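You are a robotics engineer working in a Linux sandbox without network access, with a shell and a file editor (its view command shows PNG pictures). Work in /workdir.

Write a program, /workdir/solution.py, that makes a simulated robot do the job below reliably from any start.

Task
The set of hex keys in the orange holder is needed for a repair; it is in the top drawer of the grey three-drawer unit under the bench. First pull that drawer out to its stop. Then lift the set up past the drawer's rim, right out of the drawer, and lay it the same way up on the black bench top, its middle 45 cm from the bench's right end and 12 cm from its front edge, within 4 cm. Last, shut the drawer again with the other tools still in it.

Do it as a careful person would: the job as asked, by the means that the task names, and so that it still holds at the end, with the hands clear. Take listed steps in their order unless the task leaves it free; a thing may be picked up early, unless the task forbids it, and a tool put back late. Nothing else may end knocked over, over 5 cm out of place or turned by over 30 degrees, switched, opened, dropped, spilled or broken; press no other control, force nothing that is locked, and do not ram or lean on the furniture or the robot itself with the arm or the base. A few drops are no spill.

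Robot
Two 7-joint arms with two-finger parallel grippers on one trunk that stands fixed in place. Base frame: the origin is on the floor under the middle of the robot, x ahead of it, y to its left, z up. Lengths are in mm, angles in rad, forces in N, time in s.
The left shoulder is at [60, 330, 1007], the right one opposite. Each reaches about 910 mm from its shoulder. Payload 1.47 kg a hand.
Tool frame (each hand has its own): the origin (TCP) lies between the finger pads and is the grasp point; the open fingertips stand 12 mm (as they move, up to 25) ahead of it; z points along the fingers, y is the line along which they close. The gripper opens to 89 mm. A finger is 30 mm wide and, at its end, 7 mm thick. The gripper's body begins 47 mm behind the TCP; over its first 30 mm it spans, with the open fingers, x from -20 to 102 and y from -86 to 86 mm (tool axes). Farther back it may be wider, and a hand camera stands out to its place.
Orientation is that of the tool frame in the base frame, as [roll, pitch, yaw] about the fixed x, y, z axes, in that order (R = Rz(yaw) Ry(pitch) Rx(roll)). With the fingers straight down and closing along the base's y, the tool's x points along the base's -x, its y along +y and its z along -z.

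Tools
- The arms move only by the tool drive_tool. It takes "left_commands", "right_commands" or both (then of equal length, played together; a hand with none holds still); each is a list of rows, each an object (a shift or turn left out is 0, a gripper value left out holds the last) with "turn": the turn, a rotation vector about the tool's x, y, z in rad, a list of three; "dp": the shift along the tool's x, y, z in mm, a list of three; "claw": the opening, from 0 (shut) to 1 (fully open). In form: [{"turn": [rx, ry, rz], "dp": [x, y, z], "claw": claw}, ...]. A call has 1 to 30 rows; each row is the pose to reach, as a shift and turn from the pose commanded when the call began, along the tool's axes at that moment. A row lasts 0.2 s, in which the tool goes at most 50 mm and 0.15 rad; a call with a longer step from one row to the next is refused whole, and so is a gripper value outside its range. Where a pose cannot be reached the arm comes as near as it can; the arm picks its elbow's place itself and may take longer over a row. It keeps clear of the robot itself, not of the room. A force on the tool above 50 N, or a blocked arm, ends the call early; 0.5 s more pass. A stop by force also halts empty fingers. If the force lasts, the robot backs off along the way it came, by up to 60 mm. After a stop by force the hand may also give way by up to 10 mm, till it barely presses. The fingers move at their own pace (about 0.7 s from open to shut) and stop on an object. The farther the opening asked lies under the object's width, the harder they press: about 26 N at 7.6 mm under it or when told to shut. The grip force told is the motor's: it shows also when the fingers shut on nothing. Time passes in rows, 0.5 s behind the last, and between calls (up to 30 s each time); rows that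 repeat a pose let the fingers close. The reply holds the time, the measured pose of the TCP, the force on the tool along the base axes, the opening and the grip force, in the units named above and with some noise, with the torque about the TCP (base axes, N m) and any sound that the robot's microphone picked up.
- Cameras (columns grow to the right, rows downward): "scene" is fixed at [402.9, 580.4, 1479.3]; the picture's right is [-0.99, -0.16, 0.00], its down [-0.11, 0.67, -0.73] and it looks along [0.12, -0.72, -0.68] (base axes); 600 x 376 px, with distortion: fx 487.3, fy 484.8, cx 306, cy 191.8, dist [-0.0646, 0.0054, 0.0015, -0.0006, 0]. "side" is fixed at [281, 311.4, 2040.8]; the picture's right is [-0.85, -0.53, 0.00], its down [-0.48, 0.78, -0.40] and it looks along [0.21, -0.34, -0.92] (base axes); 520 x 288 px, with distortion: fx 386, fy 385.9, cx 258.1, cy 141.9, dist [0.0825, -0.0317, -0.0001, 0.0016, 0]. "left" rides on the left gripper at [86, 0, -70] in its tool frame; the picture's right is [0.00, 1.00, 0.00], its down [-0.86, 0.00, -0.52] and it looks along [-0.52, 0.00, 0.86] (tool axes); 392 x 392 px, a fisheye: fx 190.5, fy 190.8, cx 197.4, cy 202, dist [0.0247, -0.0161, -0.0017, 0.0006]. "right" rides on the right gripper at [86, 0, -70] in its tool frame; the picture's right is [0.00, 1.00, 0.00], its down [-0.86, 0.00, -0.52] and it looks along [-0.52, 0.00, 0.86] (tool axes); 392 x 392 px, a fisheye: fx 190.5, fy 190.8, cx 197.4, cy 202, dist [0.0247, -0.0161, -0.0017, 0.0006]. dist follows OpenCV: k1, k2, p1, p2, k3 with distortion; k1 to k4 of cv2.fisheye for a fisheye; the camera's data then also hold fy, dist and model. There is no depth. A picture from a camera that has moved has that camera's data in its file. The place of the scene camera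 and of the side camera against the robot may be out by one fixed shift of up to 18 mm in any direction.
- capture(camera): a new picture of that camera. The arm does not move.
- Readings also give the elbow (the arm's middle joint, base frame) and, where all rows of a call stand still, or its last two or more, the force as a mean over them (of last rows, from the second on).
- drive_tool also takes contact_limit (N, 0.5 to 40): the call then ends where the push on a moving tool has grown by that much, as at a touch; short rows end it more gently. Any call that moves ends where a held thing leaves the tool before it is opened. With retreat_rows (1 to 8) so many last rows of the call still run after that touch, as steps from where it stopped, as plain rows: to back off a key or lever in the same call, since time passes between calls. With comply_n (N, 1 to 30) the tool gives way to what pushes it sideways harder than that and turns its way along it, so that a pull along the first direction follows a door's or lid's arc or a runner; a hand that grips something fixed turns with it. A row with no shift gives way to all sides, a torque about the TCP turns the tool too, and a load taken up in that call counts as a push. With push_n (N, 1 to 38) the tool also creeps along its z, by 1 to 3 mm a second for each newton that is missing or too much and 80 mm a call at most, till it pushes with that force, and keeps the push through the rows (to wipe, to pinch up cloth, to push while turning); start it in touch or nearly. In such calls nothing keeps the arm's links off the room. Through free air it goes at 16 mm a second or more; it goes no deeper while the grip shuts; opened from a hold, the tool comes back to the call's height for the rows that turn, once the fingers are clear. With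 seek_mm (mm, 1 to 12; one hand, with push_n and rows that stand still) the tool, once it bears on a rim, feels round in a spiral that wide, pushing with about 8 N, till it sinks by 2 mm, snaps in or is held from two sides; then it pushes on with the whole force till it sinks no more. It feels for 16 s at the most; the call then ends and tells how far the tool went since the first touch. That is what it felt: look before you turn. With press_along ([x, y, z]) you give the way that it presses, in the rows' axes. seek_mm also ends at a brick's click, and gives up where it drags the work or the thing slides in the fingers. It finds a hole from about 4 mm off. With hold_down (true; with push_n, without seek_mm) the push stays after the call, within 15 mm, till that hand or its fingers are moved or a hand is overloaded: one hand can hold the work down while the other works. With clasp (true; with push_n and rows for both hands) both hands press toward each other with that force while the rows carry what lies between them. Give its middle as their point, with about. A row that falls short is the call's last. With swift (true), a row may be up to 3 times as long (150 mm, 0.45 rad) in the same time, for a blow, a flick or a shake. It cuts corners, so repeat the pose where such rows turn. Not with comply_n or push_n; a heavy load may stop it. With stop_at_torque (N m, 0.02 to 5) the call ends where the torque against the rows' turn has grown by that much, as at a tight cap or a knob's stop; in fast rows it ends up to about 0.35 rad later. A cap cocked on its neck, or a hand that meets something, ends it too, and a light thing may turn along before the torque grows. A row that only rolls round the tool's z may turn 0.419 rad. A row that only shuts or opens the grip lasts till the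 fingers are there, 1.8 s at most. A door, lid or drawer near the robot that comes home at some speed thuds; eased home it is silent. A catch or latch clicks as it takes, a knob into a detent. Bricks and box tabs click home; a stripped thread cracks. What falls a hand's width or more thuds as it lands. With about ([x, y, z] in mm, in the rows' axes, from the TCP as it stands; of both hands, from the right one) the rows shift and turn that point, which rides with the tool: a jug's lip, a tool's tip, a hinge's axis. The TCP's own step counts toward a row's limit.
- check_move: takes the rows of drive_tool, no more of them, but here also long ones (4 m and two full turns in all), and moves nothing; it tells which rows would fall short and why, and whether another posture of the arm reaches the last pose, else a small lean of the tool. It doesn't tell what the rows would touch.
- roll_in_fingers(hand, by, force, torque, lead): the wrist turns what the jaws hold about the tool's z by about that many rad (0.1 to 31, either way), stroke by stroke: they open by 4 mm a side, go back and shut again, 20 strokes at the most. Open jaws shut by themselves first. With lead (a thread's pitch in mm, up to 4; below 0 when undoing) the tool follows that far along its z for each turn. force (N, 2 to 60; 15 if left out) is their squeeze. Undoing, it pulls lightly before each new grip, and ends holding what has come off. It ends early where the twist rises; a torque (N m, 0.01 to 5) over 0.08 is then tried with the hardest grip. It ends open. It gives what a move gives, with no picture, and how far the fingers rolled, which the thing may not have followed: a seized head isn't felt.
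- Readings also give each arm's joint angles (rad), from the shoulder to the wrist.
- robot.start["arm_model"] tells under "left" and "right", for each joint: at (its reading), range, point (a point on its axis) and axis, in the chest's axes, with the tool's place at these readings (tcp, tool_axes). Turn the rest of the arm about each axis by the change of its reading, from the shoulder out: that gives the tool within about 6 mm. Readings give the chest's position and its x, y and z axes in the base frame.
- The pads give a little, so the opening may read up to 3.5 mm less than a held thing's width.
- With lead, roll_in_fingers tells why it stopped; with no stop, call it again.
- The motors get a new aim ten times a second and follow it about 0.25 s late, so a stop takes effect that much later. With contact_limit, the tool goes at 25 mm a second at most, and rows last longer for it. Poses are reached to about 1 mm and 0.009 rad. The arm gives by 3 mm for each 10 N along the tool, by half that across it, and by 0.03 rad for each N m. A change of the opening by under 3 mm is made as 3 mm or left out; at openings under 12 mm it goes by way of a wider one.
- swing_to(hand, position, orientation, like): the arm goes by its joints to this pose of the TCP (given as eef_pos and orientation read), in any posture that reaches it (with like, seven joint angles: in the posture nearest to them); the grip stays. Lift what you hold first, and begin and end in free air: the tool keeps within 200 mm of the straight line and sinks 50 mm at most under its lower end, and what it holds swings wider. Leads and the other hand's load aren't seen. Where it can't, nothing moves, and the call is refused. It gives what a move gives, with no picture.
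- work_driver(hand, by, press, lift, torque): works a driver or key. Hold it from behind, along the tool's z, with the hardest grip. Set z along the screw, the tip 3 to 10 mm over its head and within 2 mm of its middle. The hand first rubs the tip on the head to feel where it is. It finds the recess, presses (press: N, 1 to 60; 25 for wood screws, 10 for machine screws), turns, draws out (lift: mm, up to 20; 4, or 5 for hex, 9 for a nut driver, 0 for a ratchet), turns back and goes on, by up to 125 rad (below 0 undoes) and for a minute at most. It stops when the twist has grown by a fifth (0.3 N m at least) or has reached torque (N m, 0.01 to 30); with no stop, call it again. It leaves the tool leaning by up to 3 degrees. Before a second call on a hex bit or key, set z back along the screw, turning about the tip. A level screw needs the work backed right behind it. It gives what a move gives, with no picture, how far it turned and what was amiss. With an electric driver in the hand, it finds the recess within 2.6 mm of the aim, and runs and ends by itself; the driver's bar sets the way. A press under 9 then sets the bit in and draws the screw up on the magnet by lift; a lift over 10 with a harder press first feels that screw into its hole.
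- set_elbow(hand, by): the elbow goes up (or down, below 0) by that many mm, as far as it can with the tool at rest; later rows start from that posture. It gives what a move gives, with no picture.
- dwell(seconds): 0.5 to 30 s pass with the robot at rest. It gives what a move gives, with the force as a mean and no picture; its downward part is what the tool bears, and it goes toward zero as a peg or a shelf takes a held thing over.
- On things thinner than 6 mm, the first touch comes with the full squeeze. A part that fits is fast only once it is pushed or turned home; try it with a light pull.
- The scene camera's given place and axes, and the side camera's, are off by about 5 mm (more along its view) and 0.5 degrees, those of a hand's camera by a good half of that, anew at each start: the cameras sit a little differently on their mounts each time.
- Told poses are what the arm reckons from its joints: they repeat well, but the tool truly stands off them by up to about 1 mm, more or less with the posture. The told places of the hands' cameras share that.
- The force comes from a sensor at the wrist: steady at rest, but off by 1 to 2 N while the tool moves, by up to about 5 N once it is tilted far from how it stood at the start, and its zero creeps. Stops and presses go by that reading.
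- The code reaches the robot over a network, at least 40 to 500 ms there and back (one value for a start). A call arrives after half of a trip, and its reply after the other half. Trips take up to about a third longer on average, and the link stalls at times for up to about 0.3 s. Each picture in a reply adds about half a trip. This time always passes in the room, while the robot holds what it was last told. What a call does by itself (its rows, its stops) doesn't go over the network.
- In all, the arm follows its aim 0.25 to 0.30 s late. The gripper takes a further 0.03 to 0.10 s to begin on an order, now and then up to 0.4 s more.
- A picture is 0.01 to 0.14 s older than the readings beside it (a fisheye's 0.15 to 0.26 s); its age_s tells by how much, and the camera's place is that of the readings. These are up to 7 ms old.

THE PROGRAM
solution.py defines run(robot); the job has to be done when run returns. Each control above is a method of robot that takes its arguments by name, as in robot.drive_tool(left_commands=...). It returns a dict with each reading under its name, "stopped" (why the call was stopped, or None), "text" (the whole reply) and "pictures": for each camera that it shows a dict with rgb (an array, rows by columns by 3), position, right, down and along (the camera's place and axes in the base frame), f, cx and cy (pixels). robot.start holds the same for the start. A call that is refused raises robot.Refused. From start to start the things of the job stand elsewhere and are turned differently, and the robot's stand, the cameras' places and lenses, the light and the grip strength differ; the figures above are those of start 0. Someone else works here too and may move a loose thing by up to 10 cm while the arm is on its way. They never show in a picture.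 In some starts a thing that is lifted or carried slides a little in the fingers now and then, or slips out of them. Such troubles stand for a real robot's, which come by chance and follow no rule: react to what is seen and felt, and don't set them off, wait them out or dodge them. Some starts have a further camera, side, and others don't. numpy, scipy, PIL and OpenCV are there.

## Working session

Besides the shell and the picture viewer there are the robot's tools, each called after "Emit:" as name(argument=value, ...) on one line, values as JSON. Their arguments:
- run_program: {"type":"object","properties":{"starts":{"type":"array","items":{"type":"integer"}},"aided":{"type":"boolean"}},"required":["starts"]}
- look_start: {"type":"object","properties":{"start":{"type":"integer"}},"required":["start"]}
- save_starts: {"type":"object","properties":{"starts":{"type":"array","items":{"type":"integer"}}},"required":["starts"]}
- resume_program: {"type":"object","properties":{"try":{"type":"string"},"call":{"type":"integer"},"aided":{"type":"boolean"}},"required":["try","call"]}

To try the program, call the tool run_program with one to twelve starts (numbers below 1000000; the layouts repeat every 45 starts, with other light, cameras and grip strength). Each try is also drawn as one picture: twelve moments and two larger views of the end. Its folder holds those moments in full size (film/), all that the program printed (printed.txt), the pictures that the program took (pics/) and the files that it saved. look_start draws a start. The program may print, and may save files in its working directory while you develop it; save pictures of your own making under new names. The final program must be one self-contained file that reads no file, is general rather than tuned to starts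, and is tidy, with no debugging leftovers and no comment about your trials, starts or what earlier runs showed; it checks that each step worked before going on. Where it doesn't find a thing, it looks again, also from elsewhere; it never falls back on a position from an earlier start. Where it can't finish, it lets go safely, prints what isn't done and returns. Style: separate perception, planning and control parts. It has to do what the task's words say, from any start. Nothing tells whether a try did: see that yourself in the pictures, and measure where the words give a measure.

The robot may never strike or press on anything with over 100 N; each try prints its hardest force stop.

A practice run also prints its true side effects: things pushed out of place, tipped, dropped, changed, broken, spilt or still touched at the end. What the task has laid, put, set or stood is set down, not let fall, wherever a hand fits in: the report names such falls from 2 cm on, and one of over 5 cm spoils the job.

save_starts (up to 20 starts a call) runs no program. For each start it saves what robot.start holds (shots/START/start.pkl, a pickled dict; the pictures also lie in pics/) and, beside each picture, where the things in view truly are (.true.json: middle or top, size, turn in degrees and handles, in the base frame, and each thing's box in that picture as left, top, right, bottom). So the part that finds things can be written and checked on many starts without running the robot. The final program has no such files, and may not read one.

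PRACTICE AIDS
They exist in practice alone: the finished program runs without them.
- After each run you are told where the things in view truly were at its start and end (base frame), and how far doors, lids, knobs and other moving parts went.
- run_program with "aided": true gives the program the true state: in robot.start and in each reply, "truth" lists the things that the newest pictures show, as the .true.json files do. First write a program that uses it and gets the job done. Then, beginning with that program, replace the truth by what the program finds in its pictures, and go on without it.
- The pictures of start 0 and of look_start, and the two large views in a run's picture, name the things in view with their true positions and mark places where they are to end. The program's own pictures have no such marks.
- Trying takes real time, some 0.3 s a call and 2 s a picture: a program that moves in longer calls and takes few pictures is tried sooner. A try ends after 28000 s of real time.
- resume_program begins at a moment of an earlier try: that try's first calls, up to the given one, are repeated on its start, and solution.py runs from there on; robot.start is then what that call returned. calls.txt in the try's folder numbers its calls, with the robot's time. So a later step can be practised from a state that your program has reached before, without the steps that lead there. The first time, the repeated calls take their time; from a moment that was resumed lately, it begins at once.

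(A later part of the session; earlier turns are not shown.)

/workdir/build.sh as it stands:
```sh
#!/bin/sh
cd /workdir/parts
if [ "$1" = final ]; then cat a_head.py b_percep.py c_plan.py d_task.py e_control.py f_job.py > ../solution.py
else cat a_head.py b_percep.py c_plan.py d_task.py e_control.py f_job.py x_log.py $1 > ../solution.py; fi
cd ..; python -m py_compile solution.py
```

```bash
cd /workdir && sed -n 420,960p solution.py
```

```text
        fits += [fit_set(view, drawer, pixels[groups == group], origin[2])
                 for group in np.unique(groups) if np.sum(groups == group) >= 40]
    keys, miss = min(fits, key=lambda fit: fit[1], default=(None, np.inf))
    if miss > 4.0:
        return None
    top = level_grid(np.arange(-25, 26, 3), np.arange(-8, 9), SET_SIZE[2] - 2)
    orange_share = view.sample(orange, local_to_base(keys.foot, keys.yaw, top)).mean()
    return replace(keys, keys_up=orange_share < 0.5)

# ----------------------------------------------------------------------------------------------
# Planning: the robot's shape, its kinematics and paths that keep clear of things
# ----------------------------------------------------------------------------------------------

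FULL_OPENING = 88.8
CAMERA_PLACE = np.array([86.0, 0.0, -70.0])
CAMERA_VIEW = unit([-0.52, 0.0, 0.86])
JOINT_MARGIN = 0.08

# Balls (x, y, z, radius) that cover the right arm's links at zero joint angles, from the shoulder.
LINK_BALLS = (
    [(0, 0, -215, 62), (0, 0, -145, 52), (0, 0, -75, 52), (0, 0, 0, 54), (0, 45, 0, 54)],
    [(0, 100, 0, 56), (0, 85, 60, 52), (0, 50, 120, 52), (0, 10, 170, 50)],
    [(5, 5, 215, 50), (30, 5, 260, 52), (52, 10, 293, 54), (52, -35, 293, 52)],
    [(52, -95, 293, 56), (35, -85, 345, 48), (10, -55, 395, 48), (-15, -20, 440, 46),
     (-25, 0, 480, 44)],
    [(-25, -15, 515, 42), (-25, -50, 555, 40), (-25, -72, 595, 40), (-25, -72, 635, 46)],
    [(-25, -25, 635, 44), (-25, 15, 635, 46), (-63, 8, 635, 44), (-101, 0, 630, 48),
     (-101, 0, 668, 43), (-101, 0, 705, 43)],
)

# Balls that cover the gripper's body, its plug, its control box and its camera, in tool axes.
BODY_BALLS = np.array(
    [(0, 0, -150, 43), (0, 48, -162, 18), (0, -48, -162, 18), (-48, 0, -122, 23),
     (-48, 0, -100, 23), (86, 0, -73, 23), (68, 0, -98, 12), (50, 0, -122, 14)]
    + [(0, y, z, r) for y in (-24, 0, 24) for z, r in ((-122, 37), (-96, 31), (-76, 26))]
    + [(x, y, -58, 13) for x in (-9, 9) for y in (-26, -9, 9, 26)], float)

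# The robot's own stand: (low corner, high corner) of its plate, column, mast and head.
STAND = (((-135, -462, 688), (160, 462, 742)), ((-95, -95, 0), (95, 95, 690)),
         ((-135, -35, 740), (-65, 35, 1400)), ((-270, -160, 1360), (40, 160, 1620)))


def knuckle_place(opening):
    """(y, z) in tool axes of the joint that carries a finger."""
    y = opening / 2 + 26.0
    return y, -91.0 + np.sqrt(55.0 ** 2 - (y - 35.0) ** 2)


def fingertip_reach(opening):
    """How far the fingertips stand ahead of the TCP."""
    return knuckle_place(opening)[1] + 61.0


def finger_balls(opening):
    """Balls that cover both fingers and their linkage, in tool axes."""
    y, z = knuckle_place(opening)
    pad, tip = opening / 2, fingertip_reach(opening)
    balls = [(x, pad + r, tip - back, r) for x in (-11, 0, 11)
             for back, r in ((4, 4), (12, 4.5), (21, 5.5), (31, 7))]
    balls += [(x, y - 13, z + 15, 10) for x in (-7, 7)] + [(x, y, z, 11) for x in (-6, 6)]
    balls += [(0, y + 2, z - 16, 14), (0, (y + 35) / 2 + 10, (z - 91) / 2 - 6, 14)]
    balls = np.array(balls, float)
    return np.vstack([balls, balls * [1, -1, 1, 1]])


def tool_balls(opening):
    return np.vstack([BODY_BALLS, finger_balls(opening)])


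def coarse_tool_balls(opening):
    fingers = [(0, side * (opening / 2 + out), z, radius)
               for side in (-1, 1) for out, z, radius in ((16, -50, 28), (0, 0, 26))]
    return np.vstack([BODY_BALLS[:8], [(0, 0, -100, 52)], fingers])


def posed(balls, p, R):
    """The middles of balls given in tool axes, for tool poses (..., 3) and (..., 3, 3)."""
    return balls[:, :3] @ np.swapaxes(R, -1, -2) + p[..., None, :]


class Boxes:
    """Upright boxes, each given as (origin, yaw, low corner, high corner)."""

    def __init__(self, boxes):
        self.boxes = [(turn(UP, yaw), local_to_base(origin, yaw, np.add(low, high) / 2),
                       np.subtract(high, low) / 2) for origin, yaw, low, high in boxes]

    def clearance(self, middles, radii):
        """The least gap between the balls (..., n, 3) and the boxes."""
        gap = np.full(middles.shape[:-1], np.inf)
        for axes, centre, half in self.boxes:
            d = np.abs((middles - centre) @ axes) - half
            outside = np.maximum(d, 0.0)
            deepest = np.maximum(np.maximum(d[..., 0], d[..., 1]), d[..., 2])
            distance = np.sqrt(np.einsum("...i,...i", outside, outside)) + np.minimum(deepest, 0)
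            gap = np.minimum(gap, distance)
        return (gap - radii).min(-1)


def ball_gap(a, radii_a, b, radii_b):
    """The least gap between two sets of balls."""
    square = ((a * a).sum(-1)[..., :, None] + (b * b).sum(-1)[..., None, :]
              - 2 * a @ np.swapaxes(b, -1, -2))
    return (np.sqrt(np.maximum(square, 0)) - radii_a[:, None] - radii_b).min((-1, -2))


class Arm:
    """Kinematics and shape of one arm. All methods take many postures at once."""

    def __init__(self, start, side):
        model = start["arm_model"][side]
        chest, axes = np.array(start["chest position"]), np.array(start["chest axes"])
        self.rest = np.array(model["at"])
        self.limits = np.array(model["range"]) + [JOINT_MARGIN, -JOINT_MARGIN]
        self.points = np.array(model["point"]) @ axes + chest
        self.axes = unit(np.array(model["axis"]) @ axes)
        self.tcp = np.array(model["tcp"]) @ axes + chest
        self.tool = Rotation.from_matrix((np.array(model["tool_axes"]) @ axes).T).as_matrix()
        self.shoulder = self.points[0]
        self.skew = [np.cross(np.eye(3), axis) for axis in self.axes]
        mirror = np.array([1, -1 if side == "left" else 1, 1, 1])
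        self.links = []
        for balls, (R, t) in zip(LINK_BALLS, self._links(np.zeros(7))):
            balls = np.array(balls, float) * mirror
            balls[:, :3] = (balls[:, :3] + self.shoulder - t) @ R
            self.links.append(balls)
        self.radii = np.concatenate([balls[:, 3] for balls in self.links])
        self.link_of = np.concatenate([[i] * len(balls) for i, balls in enumerate(self.links)])

    def _links(self, q):
        change = (np.asarray(q, float) - self.rest)[..., None, None]
        R, t, links = np.eye(3), np.zeros(3), []
        for i, (K, point) in enumerate(zip(self.skew, self.points)):
            angle = change[..., i, :, :]
            r = np.eye(3) + np.sin(angle) * K + (1 - np.cos(angle)) * (K @ K)
            t = t + (R @ (point - r @ point)[..., None])[..., 0]
            R = R @ r
            links.append((R, t))
        return links

    def pose(self, q):
        R, t = self._links(q)[-1]
        return R @ self.tcp + t, R @ self.tool

    def shape(self, q):
        """The middles of the links' balls, and the tool's pose."""
        links = self._links(q)
        middles = np.concatenate([posed(b, t, R) for b, (R, t) in zip(self.links, links)], -2)
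        R, t = links[-1]
        return middles, R @ self.tcp + t, R @ self.tool

    def balls(self, q, tool):
        """The balls (x, y, z, radius) of the links and of a tool at one posture."""
        middles, p, R = self.shape(q)
        return np.vstack([np.c_[middles, self.radii], np.c_[posed(tool, p, R), tool[:, 3]]])

    def _linearise(self, q, p, R):
        """The pose error and the Jacobian, with 300 mm counted as one radian."""
        links = self._links(q)
        last_R, last_t = links[-1]
        tcp = last_R @ self.tcp + last_t
        axes = np.stack([r @ a for (r, _), a in zip(links, self.axes)], -2)
        points = np.stack([r @ c + t for (r, t), c in zip(links, self.points)], -2)
        jacobian = np.concatenate([np.cross(axes, tcp[..., None, :] - points) / 300, axes], -1)
        error = np.concatenate([(p - tcp) / 300, turn_between(last_R @ self.tool, R)], -1)
        return error, jacobian

    def solve(self, q, p, R, rounds=40):
        """From postures q to the poses by the least joint motion: postures, and which got there."""
        for _ in range(rounds):
            error, jacobian = self._linearise(q, p, R)
            damping = 1e-5 + 0.05 * (error ** 2).sum(-1)[..., None, None]
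            normal = np.swapaxes(jacobian, -1, -2) @ jacobian + damping * np.eye(6)
            step = (jacobian @ np.linalg.solve(normal, error[..., None]))[..., 0]
            q = np.clip(q + step, *self.limits.T)
        error, _ = self._linearise(q, p, R)
        return q, np.abs(error).max(-1) < 2e-3

    def agility(self, q):
        """The Jacobian's least singular value: zero where the arm cannot follow some motion."""
        return np.linalg.svd(self._linearise(q, *self.pose(q))[1], compute_uv=False)[..., -1]


class Space:
    """What one arm has to keep clear of: the room, the stand, itself and the other arm."""

    STAND_BOXES = Boxes([(np.zeros(3), 0.0, low, high) for low, high in STAND])

    def __init__(self, arm, room, other_balls, opening):
        self.arm, self.room, self.other = arm, Boxes(room), other_balls
        self.tool, self.coarse_tool = tool_balls(opening), coarse_tool_balls(opening)

    def tool_gap(self, p, R):
        return self.room.clearance(posed(self.tool, p, R), self.tool[:, 3])

    def arm_gap(self, q):
        """The least gap of the links to the room, and of the links and the tool to the robot."""
        middles, p, R = self.arm.shape(q)
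        link, radii = self.arm.link_of, self.arm.radii
        balls = np.concatenate([middles, posed(self.coarse_tool, p, R)], -2)
        link = np.concatenate([link, [6] * len(self.coarse_tool)])
        radii = np.concatenate([radii, self.coarse_tool[:, 3]])

        def part(first, last):
            chosen = (link >= first) & (link <= last)
            return balls[..., chosen, :], radii[chosen]

        return np.min([self.room.clearance(*part(1, 5)),
                       self.STAND_BOXES.clearance(*part(2, 6)),
                       ball_gap(*part(1, 6), self.other[:, :3], self.other[:, 3]),
                       ball_gap(*part(0, 0), *part(3, 6)) + 5,
                       ball_gap(*part(1, 2), *part(5, 6)) + 5,
                       ball_gap(*part(3, 3), *part(6, 6)) + 5], axis=0)

    def gap(self, q):
        return np.minimum(self.arm_gap(q), self.tool_gap(*self.arm.pose(q)))


def between(a, b, step):
    """Postures on the straight way from a to b, both included."""
    return np.linspace(a, b, 2 + int(np.abs(b - a).max() / step))


def find_path(space, start, goal, rng, margin=35.0):
    """A list of postures joined by clear straight joint moves (RRT-connect), or None."""
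    ends = np.array([start, goal])
    end_gaps = space.gap(ends)

    def clear_part(a, b):
        way = between(a, b, 0.04)
        from_ends = np.linalg.norm(way[:, None] - ends, axis=-1)
        needed = np.minimum(margin, (end_gaps - 3 + 40 * from_ends).min(-1))
        good = space.gap(way) >= needed
        return way[:len(way) if good.all() else int(np.argmin(good))], good.all()

    def grow(tree, target):
        nodes, parents = tree
        nearest = int(np.argmin(np.linalg.norm(np.array(nodes) - target, axis=1)))
        way, whole = clear_part(nodes[nearest], target)
        if not whole and len(way) < 5:
            return False, False
        nodes.append(way[-1 if whole else -3])
        parents.append(nearest)
        return True, whole

    def branch(tree):
        nodes, parents = tree
        index, postures = len(nodes) - 1, []
        while index >= 0:
            postures.append(nodes[index])
            index = parents[index]
        return postures

    def shorten(path):
        for _ in range(40):
            if len(path) == 2:
                break
            i, j = sorted(rng.choice(len(path) - 1, 2, replace=False))
            a, b = (path[k] + rng.random() * (path[k + 1] - path[k]) for k in (i, j))
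            if clear_part(a, b)[1]:
                path = path[:i + 1] + [a, b] + path[j + 1:]
        kept = [0]
        while kept[-1] < len(path) - 1:
            kept.append(next(j for j in range(len(path) - 1, kept[-1], -1)
                             if j == kept[-1] + 1 or clear_part(path[kept[-1]], path[j])[1]))
        return [path[k] for k in kept]

    if clear_part(start, goal)[1]:
        return [start, goal]
    trees = ([start], [-1]), ([goal], [-1])
    for attempt in range(500):
        grown, other = trees[attempt % 2], trees[1 - attempt % 2]
        spread = 0.3 + attempt / 300
        sample = start + rng.random() * (goal - start) + rng.normal(0, spread, 7)
        if grow(grown, np.clip(sample, *space.arm.limits.T))[0] and grow(other, grown[0][-1])[1]:
            return shorten(branch(trees[0])[::-1] + branch(trees[1])[1:])
    return None


def straight_poses(paths, step=30.0, turn_step=0.12):
    """Places and axes (path, n, ...) on the straight ways through equally long lists of poses."""
    places, axes = (np.array([[pose[i] for pose in path] for path in paths]) for i in (0, 1))
    out_p, out_R = [places[:, 0]], [axes[:, 0]]
    for k in range(places.shape[1] - 1):
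        shift, spin = places[:, k + 1] - places[:, k], turn_between(axes[:, k], axes[:, k + 1])
        count = 1 + int(max(np.linalg.norm(shift, axis=1).max() / step,
                            np.linalg.norm(spin, axis=1).max() / turn_step))
        for share in np.arange(1, count + 1) / count:
            out_p.append(places[:, k] + share * shift)
            out_R.append(Rotation.from_rotvec(share * spin).as_matrix() @ axes[:, k])
    return np.stack(out_p, 1), np.stack(out_R, 1)


@dataclass
class Option:
    """One way to do a step: the tool's key poses, the fingers' opening, and its drawbacks."""
    poses: list
    opening: float
    cost: float = 0.0
    thickness: float = 0.0


@dataclass
class Stroke:
    """An option with the posture from which straight moves carry it out."""
    option: Option
    posture: np.ndarray
    cost: float


def trace(space, postures, indices, places, axes, margin):
    """Follow tool paths from the postures as the robot would; drop those that do not stay clear.

    Gives, for the others, the indices of their paths, their last postures and their costs.
    """
    arm, cost = space.arm, np.zeros(len(postures))
    for k in range(places.shape[1]):
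        if not len(postures):
            break
        before = postures
        postures, good = arm.solve(postures, places[indices, k], axes[indices, k], rounds=4)
        gap, agility = space.arm_gap(postures), arm.agility(postures)
        slack = np.minimum(postures - arm.limits[:, 0], arm.limits[:, 1] - postures).min(-1)
        good &= (gap > margin) & (agility > 0.03) & (slack > 0.01)
        good &= np.abs(postures - before).max(-1) < 0.5
        cost = np.maximum(cost, np.maximum(55 - gap, 0) / 12 + np.maximum(0.16 - agility, 0) * 20
                          + np.maximum(0.3 - slack, 0) * 6)
        postures, indices, cost = postures[good], indices[good], cost[good]
    return indices, postures, cost


def stays_clear(space, posture, poses, margin=10.0):
    """Whether the arm gets from this posture through the poses by straight moves."""
    way = straight_poses([[space.arm.pose(posture), *poses]])
    return len(trace(space, posture[None], np.array([0]), *way, margin)[0]) > 0


def find_strokes(space, posture, options, rng, margin=22.0, seeds=24):
    """The options that the arm can carry out, traced back from their ends; the best come first."""
    if not options:
        return []
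    arm = space.arm
    places, axes = straight_poses([option.poses[::-1] for option in options])
    indices = np.repeat(np.arange(len(options)), seeds)
    spread = np.tile(np.linspace(0, 1.6, seeds), len(options))[:, None]
    guesses = np.clip(posture + spread * rng.normal(size=(len(indices), 7)), *arm.limits.T)
    ends, good = arm.solve(guesses, places[indices, 0], axes[indices, 0], rounds=25)
    strokes = []
    for i, first, cost in zip(*trace(space, ends[good], indices[good], places, axes, margin)):
        cost += options[i].cost + 0.3 * np.linalg.norm(first - posture)
        strokes.append(Stroke(options[i], first, cost))
    return sorted(strokes, key=lambda stroke: stroke.cost)


# ----------------------------------------------------------------------------------------------
# Planning: the tool paths of the job's steps
# ----------------------------------------------------------------------------------------------

SET_OPENING = 54.0
NUDGE_OPENING = 40.0
CARRY_HEIGHT = 36.0
HOVER = 70.0

# Until the bench is measured, the arms keep out of everything ahead that is lower than this box.
UNKNOWN_ROOM = [(np.zeros(3), 0.0, (200, -1500, 0), (1500, 1500, BENCH_HEIGHT + 120))]


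def bench_boxes(bench):
    """Boxes round the bench's top, its rail, its leg and the things that stand at its back."""
    parts = (((0, -5, -BENCH_SLAB), (800, 2400, 0)), ((30, -5, -112), (800, 2400, -BENCH_SLAB)),
             ((30, -5, -BENCH_HEIGHT), (115, 100, -BENCH_SLAB)),
             ((190, -5, 0), (800, 2400, 100)), ((370, -5, 0), (800, 2400, 290)))
    return [(bench.corner, bench.yaw, *box) for box in parts]


def unit_boxes(drawer):
    """Boxes round the unit's body and its lower drawers."""
    (front, right, low), (back, left, top) = PANEL
    radius, half = BAR_WIDTH / 2, BAR_LENGTH / 2
    parts = (((front, right - 5, UNIT_FOOT), (550, left + 5, low)),
             ((back, right - 5, low), (550, left + 5, top + 30)),
             ((-radius, -half, UNIT_FOOT), (front, half, BAR_LEVELS[1] + radius)))
    return [(drawer.handle, drawer.yaw, *box) for box in parts]


def drawer_boxes(drawer):
    """Boxes round the drawer's handle, its front, and its tray's floor and walls."""
    (front, right, low), (back, left, rim) = TRAY
    radius, half = BAR_WIDTH / 2, BAR_LENGTH / 2
    parts = (((-radius, -half, -radius), (front, half, radius)),
             PANEL,
             ((front, right, low), (back, left, TRAY_FLOOR)),
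             ((front, right, low), (front + TRAY_WALL + 2, left, rim)),
             ((front, right, low), (back, right + TRAY_WALL, rim)),
             ((front, left - TRAY_WALL, low), (back, left, rim)))
    return [(drawer.origin, drawer.yaw, *box) for box in parts]


def room_boxes(bench, drawer, keys=None):
    boxes = bench_boxes(bench) + unit_boxes(drawer) + drawer_boxes(drawer)
    if keys and bench.bears(keys):
        boxes.append((keys.foot, keys.yaw, SET_SIZE * [-0.5, -0.5, 0], SET_SIZE * [0.5, 0.5, 1]))
    return boxes


def tool_clearance(boxes, balls, poses):
    """The least gap between the tool and the boxes on the straight ways through the poses."""
    return Boxes(boxes).clearance(posed(balls, *straight_poses([poses])), balls[:, 3]).min()


def parking_options(side):
    """Poses with the hand high up beside its shoulder."""
    place = np.array([260.0, 560.0 if side == "left" else -560.0, 1120.0])
    return [Option([(place, tool_axes(-UP, heading(roll)))], FULL_OPENING)
            for roll in np.arange(8) * np.pi / 4]


def look_options(room, eyes, target):
    """Poses that aim the hand's camera at the target from one of the eyes, the first by choice."""
    camera = tool_axes(CAMERA_VIEW, np.array([-1.0, 0.0, 0.0]))
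    balls, options = tool_balls(FULL_OPENING), []
    for (rank, eye), roll in itertools.product(enumerate(eyes), np.arange(8) * np.pi / 4):
        view = unit(target - eye)
        axes = turn(view, roll) @ tool_axes(view, np.cross(view, heading(1.0))) @ camera.T
        pose = eye - axes @ CAMERA_PLACE, axes
        if tool_clearance(room, balls, [pose]) > 35:
            options.append(Option([pose], FULL_OPENING, float(rank)))
    return options


def room_looks():
    """Pairs of (eyes, target) that scan the floor round the robot from high up."""
    for bearing in np.radians([0, 35, -35]):
        target = 700 * heading(bearing) + 450 * UP
        yield [([reach * heading(bearing + aside) + 1170 * UP for reach in (400, 330, 470)], target)
               for aside in (0.35, -0.35)]


def bench_looks(bench):
    """(eyes, target) for the bench top's corner and for its front edge before the goal."""
    for inward, aside in ((30, 130), (-60, 420)):
        eyes = [bench.at(inward - back, aside + more, 340)
                for back, more in ((0, 0), (0, 120), (100, 0), (100, 150))]
        yield eyes, bench.at(20, 0.6 * aside, 0)


def handle_looks(drawer):
    """(eyes, target) for the handle from ever other sides."""
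    for rise, aside in ((52, 0), (20, 0), (70, 70), (35, -70), (85, 0), (35, 70)):
        eyes = [drawer.at(0, aside + more, 0) - distance * leaning(drawer.inward, 90 - rise)
                for distance, more in ((200, 0), (200, 60), (200, -60), (260, 0))]
        yield eyes, drawer.origin


def set_looks(bench, drawer, bench_first):
    """(eyes, target) for the places where the set can lie, from ever other sides."""
    for aside, depth in ((0, 210), (110, 330), (-110, 160)):
        eyes = [bench.at(inward, GOAL_FROM_END + aside, 240) for inward in (40, -30, -100)]
        looks = [(eyes, bench.goal)]
        if drawer.out > TRAVEL / 2:
            eyes = [drawer.at(x, y + aside, 270) for x, y in ((230, 0), (230, 90), (230, -90))]
            looks.append((eyes, drawer.at(depth, 0, TRAY_FLOOR)))
        yield from looks if bench_first else looks[::-1]


def drawer_holds(drawer):
    """Where to pinch the drawer's handle, front or side walls: (TCP, axes, thickness, cost)."""
    (front, _, _), (back, _, top) = PANEL
    _, (_, side, rim) = TRAY
    for roll in (1, -1):
        for tilt, aside in itertools.product((35, 45, 55, 65), (-30, 0, 30)):
            axes = tool_axes(leaning(drawer.inward, tilt), roll * drawer.left)
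            yield (drawer.at(0, aside, 0) - 6 * axes[:, 2], axes, BAR_WIDTH,
                   abs(tilt - 55) / 25 + abs(aside) / 100)
        for aside in (-130, -65, 0, 65, 130):
            yield (drawer.at((front + back) / 2, aside, top + 10),
                   tool_axes(-UP, roll * drawer.left), back - front, 0.5 + abs(aside) / 400)
        for depth, sign in itertools.product((110, 200), (1, -1)):
            yield (drawer.at(depth, sign * (side - TRAY_WALL / 2), rim + 9),
                   tool_axes(-UP, roll * drawer.inward), TRAY_WALL, 1.2)


def slide_options(bench, drawer, out):
    """Ways to slide the drawer until it is this far out: before the hold, at it, moved, let go."""
    shift, options = (drawer.out - out) * drawer.inward, []
    for place, axes, thickness, cost in drawer_holds(drawer):
        opening, back = thickness + 22, -45 * axes[:, 2]
        poses = [(p, axes) for p in (place + back, place, place + shift, place + shift + back)]
        balls = tool_balls(opening)
        if (tool_clearance(bench_boxes(bench), balls, poses) > 20
                and tool_clearance(unit_boxes(drawer), balls, poses) > 8):
            options.append(Option(poses, opening, cost, thickness))
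    return options


def hidden_share(drawer, keys, poses):
    """The most that the drawer's walls hide of the set from the camera at these tool poses."""
    return max(1 - drawer.shows(place + axes @ CAMERA_PLACE, keys.corners).mean()
               for place, axes in poses)


@dataclass
class Carry(Option):
    """A way to move the set to a site.

    The tool points down, tilted (degrees) towards the heading lean, which is along the set, and
    grips that far along from its middle. On the way it turns about the vertical by swivel.
    """
    tilt: float = 0.0
    along: float = 0.0
    lean: float = 0.0
    swivel: float = 0.0
    site: np.ndarray = None

    def grasp(self, foot, lean):
        """The tool's pose with its fingers beside the plates of a set that stands there."""
        forward = heading(lean)
        axes = tool_axes(leaning(forward, self.tilt), leaning(forward, self.tilt + 90))
        sine, cosine = np.sin(np.radians(self.tilt)), np.cos(np.radians(self.tilt))
        height = 6 + fingertip_reach(SET_SIZE[1]) * cosine + 15 * sine
        return foot + (self.along - 13 * sine) * forward + height * UP, axes

    def laid_out(self, bench, drawer, keys):
        """With key poses: over the set, at it, on the way, then over, at and off the site."""
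        foot, site = keys.foot, self.site
        if site[2] - foot[2] > 100:
            way = [foot + 130 * UP, bench.at(-235, GOAL_FROM_END - 20, -30),
                   bench.at(-110, GOAL_FROM_END, CARRY_HEIGHT)]
        else:
            way = [foot + share * (site - foot) + 50 * UP for share in (0, 0.6, 1)]
        stations = [foot + HOVER * UP, foot, *way]
        stations += [site + height * UP for height in (CARRY_HEIGHT, 0, HOVER)]
        lean = self.lean + fold(keys.yaw - self.lean)
        swivel = self.lean + self.swivel - lean
        poses = [self.grasp(place, lean + share * swivel)
                 for place, share in zip(stations, (0, 0, 0, 0.3, 0.8, 1, 1, 1))]
        return replace(self, poses=poses)

    def load(self):
        """Balls that cover the held set, in tool axes."""
        place, axes = self.grasp(np.zeros(3), 0.0)
```

```bash
cd /workdir && sed -n 960,1510p solution.py
```

```text
        place, axes = self.grasp(np.zeros(3), 0.0)
        middles = np.outer(np.linspace(-0.4, 0.4, 5), [SET_SIZE[0], 0, 0]) + SET_SIZE[2] / 2 * UP
        return np.c_[(middles - place) @ axes, np.full(5, SET_SIZE[1] / 2 + 2)]

    def room_to_take(self, room):
        return min(tool_clearance(room, tool_balls(self.opening), self.poses[:2]),
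                   tool_clearance(room, tool_balls(self.thickness), self.poses[1:3]))

    def can_bring(self, room):
        loaded = np.vstack([tool_balls(self.thickness), self.load()])
        return (tool_clearance(room, loaded, self.poses[2:-2]) > 8
                and tool_clearance(room, tool_balls(self.opening), self.poses[-2:]) > 3)


def carry_options(bench, drawer, keys, site, headings, cost=0.0):
    """Ways to take the set and lay it at the site, kept level, at one of the tool's headings."""
    room, options = room_boxes(bench, drawer), []
    for lean, tilt, along in itertools.product((keys.yaw, keys.yaw + np.pi), (0, 20, 35, 45, 55),
                                               (0, -22, 22)):
        grip = Carry([], SET_OPENING, 0.0, SET_SIZE[1], tilt, along, lean, 0.0, site)
        grip = grip.laid_out(bench, drawer, keys)
        gap, hidden = grip.room_to_take(room), hidden_share(drawer, keys, grip.poses[:2])
        if gap < 2 or hidden > 0.3:
            continue
        drawbacks = cost + tilt / 50 + abs(along) / 20 + max(6 - gap, 0) / 4 + 4 * hidden
        for goal, turns in itertools.product(headings, (-1, 0)):
            swivel = (goal - lean) % (2 * np.pi) + turns * 2 * np.pi
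            option = replace(grip, swivel=swivel, cost=drawbacks + abs(swivel) / 4)
            option = option.laid_out(bench, drawer, keys)
            if abs(swivel) < 4.0 and option.can_bring(room):
                options.append(option)
    return options


def delivery_options(bench, drawer, keys):
    """Ways to lay the set at the goal or, to spare a long reach, a little short of it."""
    headings = bench.yaw + np.radians(np.arange(-75, 76, 25))
    short = bench.goal - 12 * unit(bench.goal * [1, 1, 0])
    return (carry_options(bench, drawer, keys, bench.goal, headings)
            + carry_options(bench, drawer, keys, short, headings, cost=1.5))


def clear_of_walls(drawer, place):
    """The point of the drawer's floor nearest to this one where the hand has room all round."""
    x, y, _ = base_to_local(drawer.origin, drawer.yaw, place)
    return drawer.at(np.clip(x, 160, 300), np.clip(y, -70, 70), TRAY_FLOOR)


def nudge_options(bench, drawer, keys):
    """Ways to draw the set off the drawer's walls under the fingertips: over, on, moved, off it."""
    room, site, options = room_boxes(bench, drawer), clear_of_walls(drawer, keys.foot), []
    if np.linalg.norm(site - keys.foot) < 12:
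        return []
    top = (SET_SIZE[2] + fingertip_reach(NUDGE_OPENING)) * UP
    places = (keys.foot + HOVER * UP, keys.foot, site, site + HOVER * UP)
    for angle in np.radians([90, -90, 65, -65, 115, -115]):
        poses = [(place + top, tool_axes(-UP, heading(keys.yaw + angle))) for place in places]
        if tool_clearance(room, tool_balls(NUDGE_OPENING), poses) > -3:
            cost = 3 * abs(np.cos(angle)) + 20 * hidden_share(drawer, keys, poses[:1])
            options.append(Option(poses, NUDGE_OPENING, cost))
    return options


def restings(drawer, place):
    """Ways for the set to lie in the drawer about this place."""
    foot = clear_of_walls(drawer, place)
    return [KeySet(foot, drawer.yaw + angle) for angle in np.radians(np.arange(0, 180, 30))]


# ----------------------------------------------------------------------------------------------
# Control: the robot's calls
# ----------------------------------------------------------------------------------------------

ROW_TIME, ROWS_PER_CALL = 0.2, 30


def row_to(base, place, axes):
    """The row that takes the tool from the base pose to this one."""
    return {"dp": ((place - base[0]) @ base[1]).tolist(),
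            "turn": Rotation.from_matrix(base[1].T @ axes).as_rotvec().tolist()}


class Hand:
    """One arm with its gripper and camera."""

    def __init__(self, rig, side):
        self.rig, self.side, self.arm = rig, side, Arm(rig.robot.start, side)
        self.parked = False

    def _read(self, name):
        return np.array(self.rig.reply[f"{self.side}_{name}"], float)

    @property
    def pose(self):
        axes = Rotation.from_euler("xyz", self._read("orientation")).as_matrix()
        return self._read("eef_pos"), axes

    @property
    def posture(self):
        return self._read("joint angles")

    @property
    def opening(self):
        return float(self._read("opening"))

    @property
    def is_gripping(self):
        return self._read("gripper_force") > 5

    def holds(self, thickness):
        return self.is_gripping and abs(self.opening - thickness + 1) < 4.5

    def _drive(self, rows, **options):
        return self.rig.call("drive_tool", **{f"{self.side}_commands": rows}, **options)

    def set_opening(self, width):
        if abs(width - self.opening) > 3:
            self._drive([{"claw": min(width / FULL_OPENING, 1.0)}])

    def grip(self, thickness):
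        """Shut the fingers in steps, to meet the thing softly. True if it is this thick."""
        widths = [thickness + more for more in (14, 9, 4, 0)] + [0.0]
        self._drive([{"claw": width / FULL_OPENING} for width in widths])
        return self.holds(thickness)

    def move(self, *poses, speed=120.0, touch=None):
        """Go straight through the poses. True if it got there, False if something stopped it.

        touch: the growth of force (N) that is to stop it.
        """
        (places,), (axes,) = straight_poses([[self.pose, *poses]], speed * ROW_TIME, 0.1)
        way, options = list(zip(places, axes)), {"contact_limit": touch} if touch else {}
        for i in range(0, len(way) - 1, ROWS_PER_CALL):
            rows = [row_to(way[i], *pose) for pose in way[i + 1:i + 1 + ROWS_PER_CALL]]
            if self._drive(rows, **options):
                return False
        return True

    def shift(self, offset, **options):
        place, axes = self.pose
        return self.move((place + offset, axes), **options)

    def reach_into(self, pose, touch):
        """Feel forward to a pose. True if it got there, or within the last 8 mm before it."""
        start = self.pose[0]
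        if self.move(pose, touch=touch):
            return True
        close = np.linalg.norm(self.pose[0] - pose[0]) < 8
        self.shift(3 * unit(start - pose[0]))
        return close

    def lower_onto(self, pose):
        """Feel down towards the pose, and a little past it. True if it came to bear."""
        place, axes = pose
        return not (self.move((place + 14 * UP, axes), touch=4)
                    and self.move((place - 20 * UP, axes), speed=8, touch=4))

    def wipe(self, offset, push):
        """Keep a push (N) along the fingers while the tool shifts; 150 mm at the most."""
        pose = self.pose
        shares = np.clip(np.linspace(-0.3, 1, ROWS_PER_CALL), 0, 1)
        self._drive([row_to(pose, pose[0] + share * offset, pose[1]) for share in shares],
                    push_n=push)

    def can_reach(self, poses):
        """The robot's own word on straight moves through the poses."""
        (places,), (axes,) = straight_poses([[self.pose, *poses]], 120.0, 0.6)
        rows = [row_to(self.pose, *pose) for pose in zip(places[1:], axes[1:])]
        verdict = self.rig.robot.check_move(**{f"{self.side}_commands": rows})
        return "fall short" not in verdict["text"]

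    def swing(self, posture):
        """Go straight by the joints, in hops short enough to keep to that line. True if it did."""
        for hop in between(self.posture, posture, 0.8)[1:]:
            place, axes = self.arm.pose(hop)
            orientation = Rotation.from_matrix(axes).as_euler("xyz")
            if self.rig.call("swing_to", hand=self.side, position=place.tolist(),
                             orientation=orientation.tolist(), like=hop.tolist()):
                return False
        return True

    def view(self):
        self.rig.call("dwell", seconds=0.5)
        return self.view_of(self.rig.robot.capture(camera=self.side)["pictures"][self.side])

    def view_of(self, picture):
        return View(picture, self.arm.balls(self.posture, tool_balls(self.opening)))


class Rig:
    """Both arms. One works at a time, while the other is parked."""

    def __init__(self, robot):
        self.robot, self.reply = robot, robot.start
        self.rng = np.random.default_rng(0)
        self.hands = [Hand(self, side) for side in SIDES]
        self.parking = {}
        self.bumps = 0

    def call(self, name, **arguments):
        """Make a call and keep its readings. True if it was stopped early."""
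        self.reply = getattr(self.robot, name)(**arguments)
        return self.reply["stopped"] is not None

    def other(self, hand):
        return self.hands[1 - self.hands.index(hand)]

    def space(self, hand, room, opening, other_posture=None):
        other = self.other(hand)
        posture = other.posture if other_posture is None else other_posture
        balls = other.arm.balls(posture, coarse_tool_balls(FULL_OPENING))
        return Space(hand.arm, room, balls, opening)

    def parking_posture(self, hand, room):
        if hand not in self.parking:
            space = self.space(hand, room, FULL_OPENING)
            strokes = find_strokes(space, hand.posture, parking_options(hand.side), self.rng)
            self.parking[hand] = strokes[0].posture if strokes else hand.posture
        return self.parking[hand]

    def travel(self, hand, room, posture):
        """Take a clear way to the posture. False if there is none, or if it proved barred."""
        if self.bumps > 1:
            raise Failure("something unseen is in the arms' way")
        path = find_path(self.space(hand, room, hand.opening), hand.posture, posture, self.rng)
        if path is None:
            return False
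        hand.parked = False
        try:
            arrived = all(hand.swing(waypoint) for waypoint in path[1:])
        except self.robot.Refused:
            return False
        self.bumps += not arrived
        return arrived

    def park(self, hand, room):
        if not hand.parked:
            if not any(self.travel(hand, room, self.parking_posture(hand, room)) for _ in range(4)):
                raise Failure(f"the {hand.side} arm has no clear way out")
            hand.parked = True

    def choices(self, options, room, seeds=12, chance=0.0):
        """(hand, stroke) for the options that an arm can carry out, the best first.

        chance: how much random cost to add, so that a second attempt differs from the first.
        """
        options = [replace(o, cost=o.cost + chance * self.rng.random()) for o in options]
        choices, opening = [], max((option.opening for option in options), default=0.0)
        for hand in self.hands:
            space = self.space(hand, room, opening, self.parking_posture(self.other(hand), room))
            for stroke in find_strokes(space, hand.posture, options, self.rng, seeds=seeds):
                choices.append((hand, replace(stroke, cost=stroke.cost + 1.5 * hand.parked)))
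        return sorted(choices, key=lambda choice: choice[1].cost)

    def begin(self, choices, room, stroke_room=None):
        """Bring a hand to the first pose of the best choice that works: (hand, option) or None."""
        for hand, stroke in choices[:6]:
            option = stroke.option
            self.park(self.other(hand), room)
            hand.set_opening(min(hand.opening, option.opening))
            if not self.travel(hand, room, stroke.posture):
                continue
            hand.set_opening(option.opening)
            if len(option.poses) == 1 or self.can_do(hand, option, stroke_room or room):
                return hand, option
        return None

    def can_do(self, hand, option, room):
        space = self.space(hand, room, option.opening)
        return stays_clear(space, hand.posture, option.poses) and hand.can_reach(option.poses)

    def views(self, room, looks):
        """A view for each (eyes, target) that a hand can reach, taken when it is asked for."""
        for eyes, target in looks:
            begun = self.begin(self.choices(look_options(room, eyes, target), room), room)
            if begun:
                yield begun[0].view()


# ----------------------------------------------------------------------------------------------
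# The job
# ----------------------------------------------------------------------------------------------

WELL_PLACED, PLACED = 26.0, 36.0
SHUT_WITHIN, OPEN_WITHIN = 12.0, 25.0


class Job:
    """The job's steps, and what is known of the bench, the drawer and the set."""

    def __init__(self, robot):
        self.rig = Rig(robot)
        self.bench = self.drawer = self.keys = self.first_seen = None

    @property
    def room(self):
        return room_boxes(self.bench, self.drawer, self.keys) if self.bench else UNKNOWN_ROOM

    # The furniture

    def survey(self):
        """Find the bench and the top drawer's handle."""
        pictures = self.rig.robot.start["pictures"]
        at_start = [hand.view_of(pictures[hand.side]) for hand in self.rig.hands]
        scans = (list(self.rig.views(UNKNOWN_ROOM, looks)) for looks in room_looks())
        for views in itertools.chain([at_start], scans):
            spotted = spot_drawer_unit(views) if views else None
            self.bench = spotted and self.survey_bench(spotted)
            if self.bench:
                self.drawer = replace(spotted, yaw=self.bench.yaw)
                handle = self.sight_handle()
                if handle is not None:
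                    self.drawer.handle = handle
                    return
                self.park()
        raise Failure("the drawer unit under the bench was not found")

    def survey_bench(self, drawer):
        """The bench, if there is one with its front edge over this drawer."""
        guess = bench_over(drawer)
        views = list(self.rig.views(UNKNOWN_ROOM + bench_boxes(guess), bench_looks(guess)))
        bench = measure_bench(views, guess) if len(views) > 1 else None
        return bench if bench and -30 < bench.inward_of_edge(drawer.handle) < 80 else None

    def sight_handle(self):
        """Where the handle is now, as soon as two views agree on it; None if none do."""
        earlier = []
        for view in self.rig.views(self.room, handle_looks(self.drawer)):
            for other in earlier:
                handle = find_handle([other, view], self.drawer)
                if handle is not None:
                    return handle
            earlier.append(view)
        return None

    # The drawer

    def look_at_drawer(self):
        """Measure anew where the drawer stands."""
        handle = self.sight_handle()
        if handle is not None:
            out = (self.drawer.handle - handle) @ self.drawer.inward
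            self.drawer = Drawer(handle + out * self.drawer.inward, self.drawer.yaw, out)

    def go_to_drawer(self, outs, chance):
        """Bring a hand to a hold from which it can slide the drawer to the first it can of outs."""
        for out in outs:
            inner = room_boxes(self.bench, replace(self.drawer, out=min(out, self.drawer.out)))
            options = slide_options(self.bench, self.drawer, out)
            begun = self.rig.begin(self.rig.choices(options, inner, 24, chance), self.room, inner)
            if begun:
                return *begun, out
        raise Failure("no arm can slide the drawer on from where it stands")

    def slide_held_drawer(self, hand, out, force):
        """Slide the drawer to out; to one of its ends, ease it on to the stop. True at a stop."""
        drawer, start, taken_at = self.drawer, self.drawer.out, hand.pose[0]
        legs = [(out, 25)]
        if not 0 < out < TRAVEL:
            way = 1 if out > 0 else -1
            legs = [(goal, speed) for goal, speed in ((out - 40 * way, 25), (out + 25 * way, 10))
                    if (goal - start) * way > 0]
        for goal, speed in legs:
            free = hand.shift((drawer.out - goal) * drawer.inward, speed=speed, touch=force)
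            drawer.out = start + (taken_at - hand.pose[0]) @ drawer.inward
            if not free:
                return True
        return False

    def slide_drawer(self, end, stages, tolerance):
        """Slide the drawer to its stop at one end, taking a new hold at the stages if need be."""
        setbacks = 0
        while setbacks < 4:
            now = self.drawer.out
            ahead = [out for out in stages if (out - now) * np.sign(end - now) > 25]
            hand, hold, out = self.go_to_drawer([end, *ahead], chance=setbacks)
            held = hand.reach_into(hold.poses[1], touch=6) and hand.grip(hold.thickness)
            stopped = held and self.slide_held_drawer(hand, out, min(16 + 4 * setbacks, 28))
            held = held and hand.holds(hold.thickness)
            hand.set_opening(hold.opening)
            hand.shift(hold.poses[3][0] - hold.poses[2][0])
            if held and stopped and abs(self.drawer.out - end) < tolerance + 5:
                return
            if not held or stopped or out == end:
                setbacks += 1
                self.look_at_drawer()
        raise Failure("the drawer does not get to its stop")

    def open_drawer(self):
        self.slide_drawer(TRAVEL + 5, (340, 200, 180, 165), OPEN_WITHIN)

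    def shut_drawer(self):
        for _ in range(2):
            self.slide_drawer(-5, (180, 200, 340), SHUT_WITHIN)
            self.look_at_drawer()
            if self.drawer.out < SHUT_WITHIN:
                return
        raise Failure("the drawer does not stay shut")

    # The set

    def locate_set(self, bench_first):
        for view in self.rig.views(self.room, set_looks(self.bench, self.drawer, bench_first)):
            self.keys = find_set(view, self.bench, self.drawer)
            if self.keys:
                return
        raise Failure("the set is to be seen neither in the drawer nor on the bench")

    def see_set(self, hand):
        """Note where this hand's camera sees the set now. True if that is where it was."""
        before, self.keys = self.keys, find_set(hand.view(), self.bench, self.drawer)
        return before is not None and before.is_near(self.keys, 14, 12)

    def set_is_within(self, distance):
        return self.keys is not None and np.linalg.norm(self.keys.foot - self.bench.goal) < distance

    def deliveries(self, keys, chance=0.0):
        options = delivery_options(self.bench, self.drawer, keys)
        return self.rig.choices(options, self.room, chance=chance)

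    def regrips(self, chance):
        """Ways to lay the set down where it first lay, turned so that an arm can deliver it."""
        options = []
        for rest in restings(self.drawer, self.first_seen.foot):
            ways = carry_options(self.bench, self.drawer, self.keys, rest.foot,
                                 (rest.yaw, rest.yaw + np.pi))
            if ways and not rest.is_near(self.keys, 15, 15) and (onward := self.deliveries(rest)):
                options += [replace(way, cost=way.cost + 2 * onward[0][1].cost) for way in ways]
        return self.rig.choices(options, self.room, chance=chance)

    def moves_for_set(self, chance):
        """Lists of choices, by preference: to the goal, to a better lie, off the drawer's wall."""
        yield self.deliveries(self.keys, chance)
        if not self.bench.bears(self.keys):
            yield self.regrips(chance)
            nudges = nudge_options(self.bench, self.drawer, self.keys)
            yield self.rig.choices(nudges, self.room, chance=chance)

    def nudge_set(self, hand, nudge):
        """Rest the fingertips on the set and draw it along."""
        planned_for = self.keys
        if not self.see_set(hand):
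            return
        (_, axes), (on, _), (moved, _), _ = nudge.poses
        on = on + self.keys.foot - planned_for.foot
        if hand.lower_onto((on, axes)) and abs(hand.pose[0][2] - on[2]) < 12:
            hand.wipe((moved - on) * [1, 1, 0], push=6)
        hand.shift(HOVER * UP)
        self.see_set(hand)

    def take_set(self, hand, carry):
        """Look from above, lower the hand round the set, look again and grip.

        Gives the carry as fitted to what was seen, or None with the hand back above the set.
        """
        if not self.see_set(hand):
            return None
        carry = carry.laid_out(self.bench, self.drawer, self.keys)
        if carry.room_to_take(room_boxes(self.bench, self.drawer)) < 0:
            return None
        hand.move(carry.poses[0])
        if (hand.reach_into(carry.poses[1], touch=5) and self.see_set(hand)
                and hand.grip(carry.thickness)):
            return carry
        hand.set_opening(carry.opening)
        hand.move(carry.poses[0])
        self.see_set(hand)
        return None

    def bring_set(self, hand, carry):
        """Carry the set to its site and set it down; take it back if the way proves barred."""
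        self.keys, way, rest = None, carry.poses[2:-2], carry.poses[-2]
        passed = list(itertools.takewhile(lambda pose: hand.move(pose), way))
        if len(passed) < len(way) and hand.holds(carry.thickness):
            rest = carry.poses[1]
            hand.move(*passed[::-1], carry.poses[0], touch=10)
        if hand.holds(carry.thickness):
            hand.lower_onto(rest)
        hand.set_opening(carry.opening)
        hand.shift(HOVER * UP)
        self.see_set(hand)

    def advance_set(self, chance):
        """Make the best move there is for the set. The hand that did, or None if there is none."""
        for choices in self.moves_for_set(chance):
            if begun := self.rig.begin(choices, self.room):
                hand, move = begun
                if not isinstance(move, Carry):
                    self.nudge_set(hand, move)
                elif carry := self.take_set(hand, move):
                    self.bring_set(hand, carry)
                return hand
        return None

    def move_set(self):
        """Look for the set and move it, until it is seen lying at the goal."""
        self.locate_set(bench_first=False)
        self.first_seen, idle = self.first_seen or self.keys, 0
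        for attempt in range(12):
            if self.set_is_within(PLACED if idle else WELL_PLACED) or idle > 2:
                break
            hand = self.advance_set(chance=max(attempt - 1, 0) / 2)
            idle = 0 if hand else idle + 1
            if hand and not self.keys:
                self.locate_set(bench_first=self.bench.inward_of_edge(hand.pose[0]) > 0)
        if not self.set_is_within(PLACED):
            raise Failure("no arm gets the set to its place")

    def check_set(self):
        """See that the set still lies at the goal, and the way up that it lay in the drawer."""
        self.move_set()
        if self.keys.keys_up != self.first_seen.keys_up:
            raise Failure("the set has tumbled over")

    # The end

    def park(self):
        for hand in sorted(self.rig.hands, key=lambda hand: not hand.parked):
            self.rig.park(hand, self.room)

    def let_go(self):
        """Set down what is carried, open the fingers, and get the arms clear where they can."""
        for hand in self.rig.hands:
            with contextlib.suppress(Failure, self.rig.robot.Refused):
                if hand.holds(SET_SIZE[1]):
                    hand.shift(-400 * UP, touch=4)
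                if hand.is_gripping:
                    hand.set_opening(hand.opening + 20)
                    hand.shift(-45 * hand.pose[1][:, 2], touch=8)
                self.rig.park(hand, self.room)


def run(robot):
    job = Job(robot)
    steps = (("finding the bench and the drawer", job.survey),
             ("pulling the drawer out", job.open_drawer),
             ("laying the set on the bench", job.move_set),
             ("shutting the drawer", job.shut_drawer),
             ("making sure of how the set lies", job.check_set),
             ("getting the hands clear", job.park))
    for index, (_, step) in enumerate(steps):
        try:
            step()
        except (Failure, robot.Refused) as reason:
            job.let_go()
            print(f"Stopped: {reason}. Not done: {', '.join(name for name, _ in steps[index:])}.")
            return
    print("Done: the set lies on the bench and the drawer is shut.")
```

```bash
cd /workdir && tail -c 200 parts/b_percep.py | cat -A | tail -4; head -3 parts/c_plan.py | cat -A; printf '\n' >> parts/b_percep.py; ./build.sh final; python - <<'E'
import re
s=open('solution.py').read()
print([m.start() for m in re.finditer(r'[^\n]\n\n# ------',s)], max(map(len,s.splitlines())))
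print('truth' in s, 'open(' in s)
E
python -m pyflakes solution.py 2>&1 | head; md5sum solution.py; cp solution.py tmp/final_v1.py
```

```text
d(np.arange(-25, 26, 3), np.arange(-8, 9), SET_SIZE[2] - 2)$
    orange_share = view.sample(orange, local_to_base(keys.foot, keys.yaw, top)).mean()$
    return replace(keys, keys_up=orange_share < 0.5)$
$
# ----------------------------------------------------------------------------------------------$
# Planning: the robot's shape, its kinematics and paths that keep clear of things$
[] 100
False False
python3.13: No module named pyflakes
130c807da95348d349a160d25fcb8910  solution.py
```

```bash
cd /workdir && python - <<'E'
import ast,re,collections
s=open('solution.py').read()
t=ast.parse(s)
names=[]
for n in ast.walk(t):
    if isinstance(n,(ast.FunctionDef,ast.ClassDef)): names.append(n.name)
for n in t.body:
    if isinstance(n,ast.Assign):
        for x in ast.walk(n.targets[0]):
            if isinstance(x,ast.Name): names.append(x.id)
    if isinstance(n,(ast.Import,ast.ImportFrom)):
        names+= [a.asname or a.name for a in n.names]
for n in sorted(set(names)):
    c=len(re.findall(r'\b'+re.escape(n)+r'\b',s))
    if c<2: print('unused',n)
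E
```

```text
unused run
```

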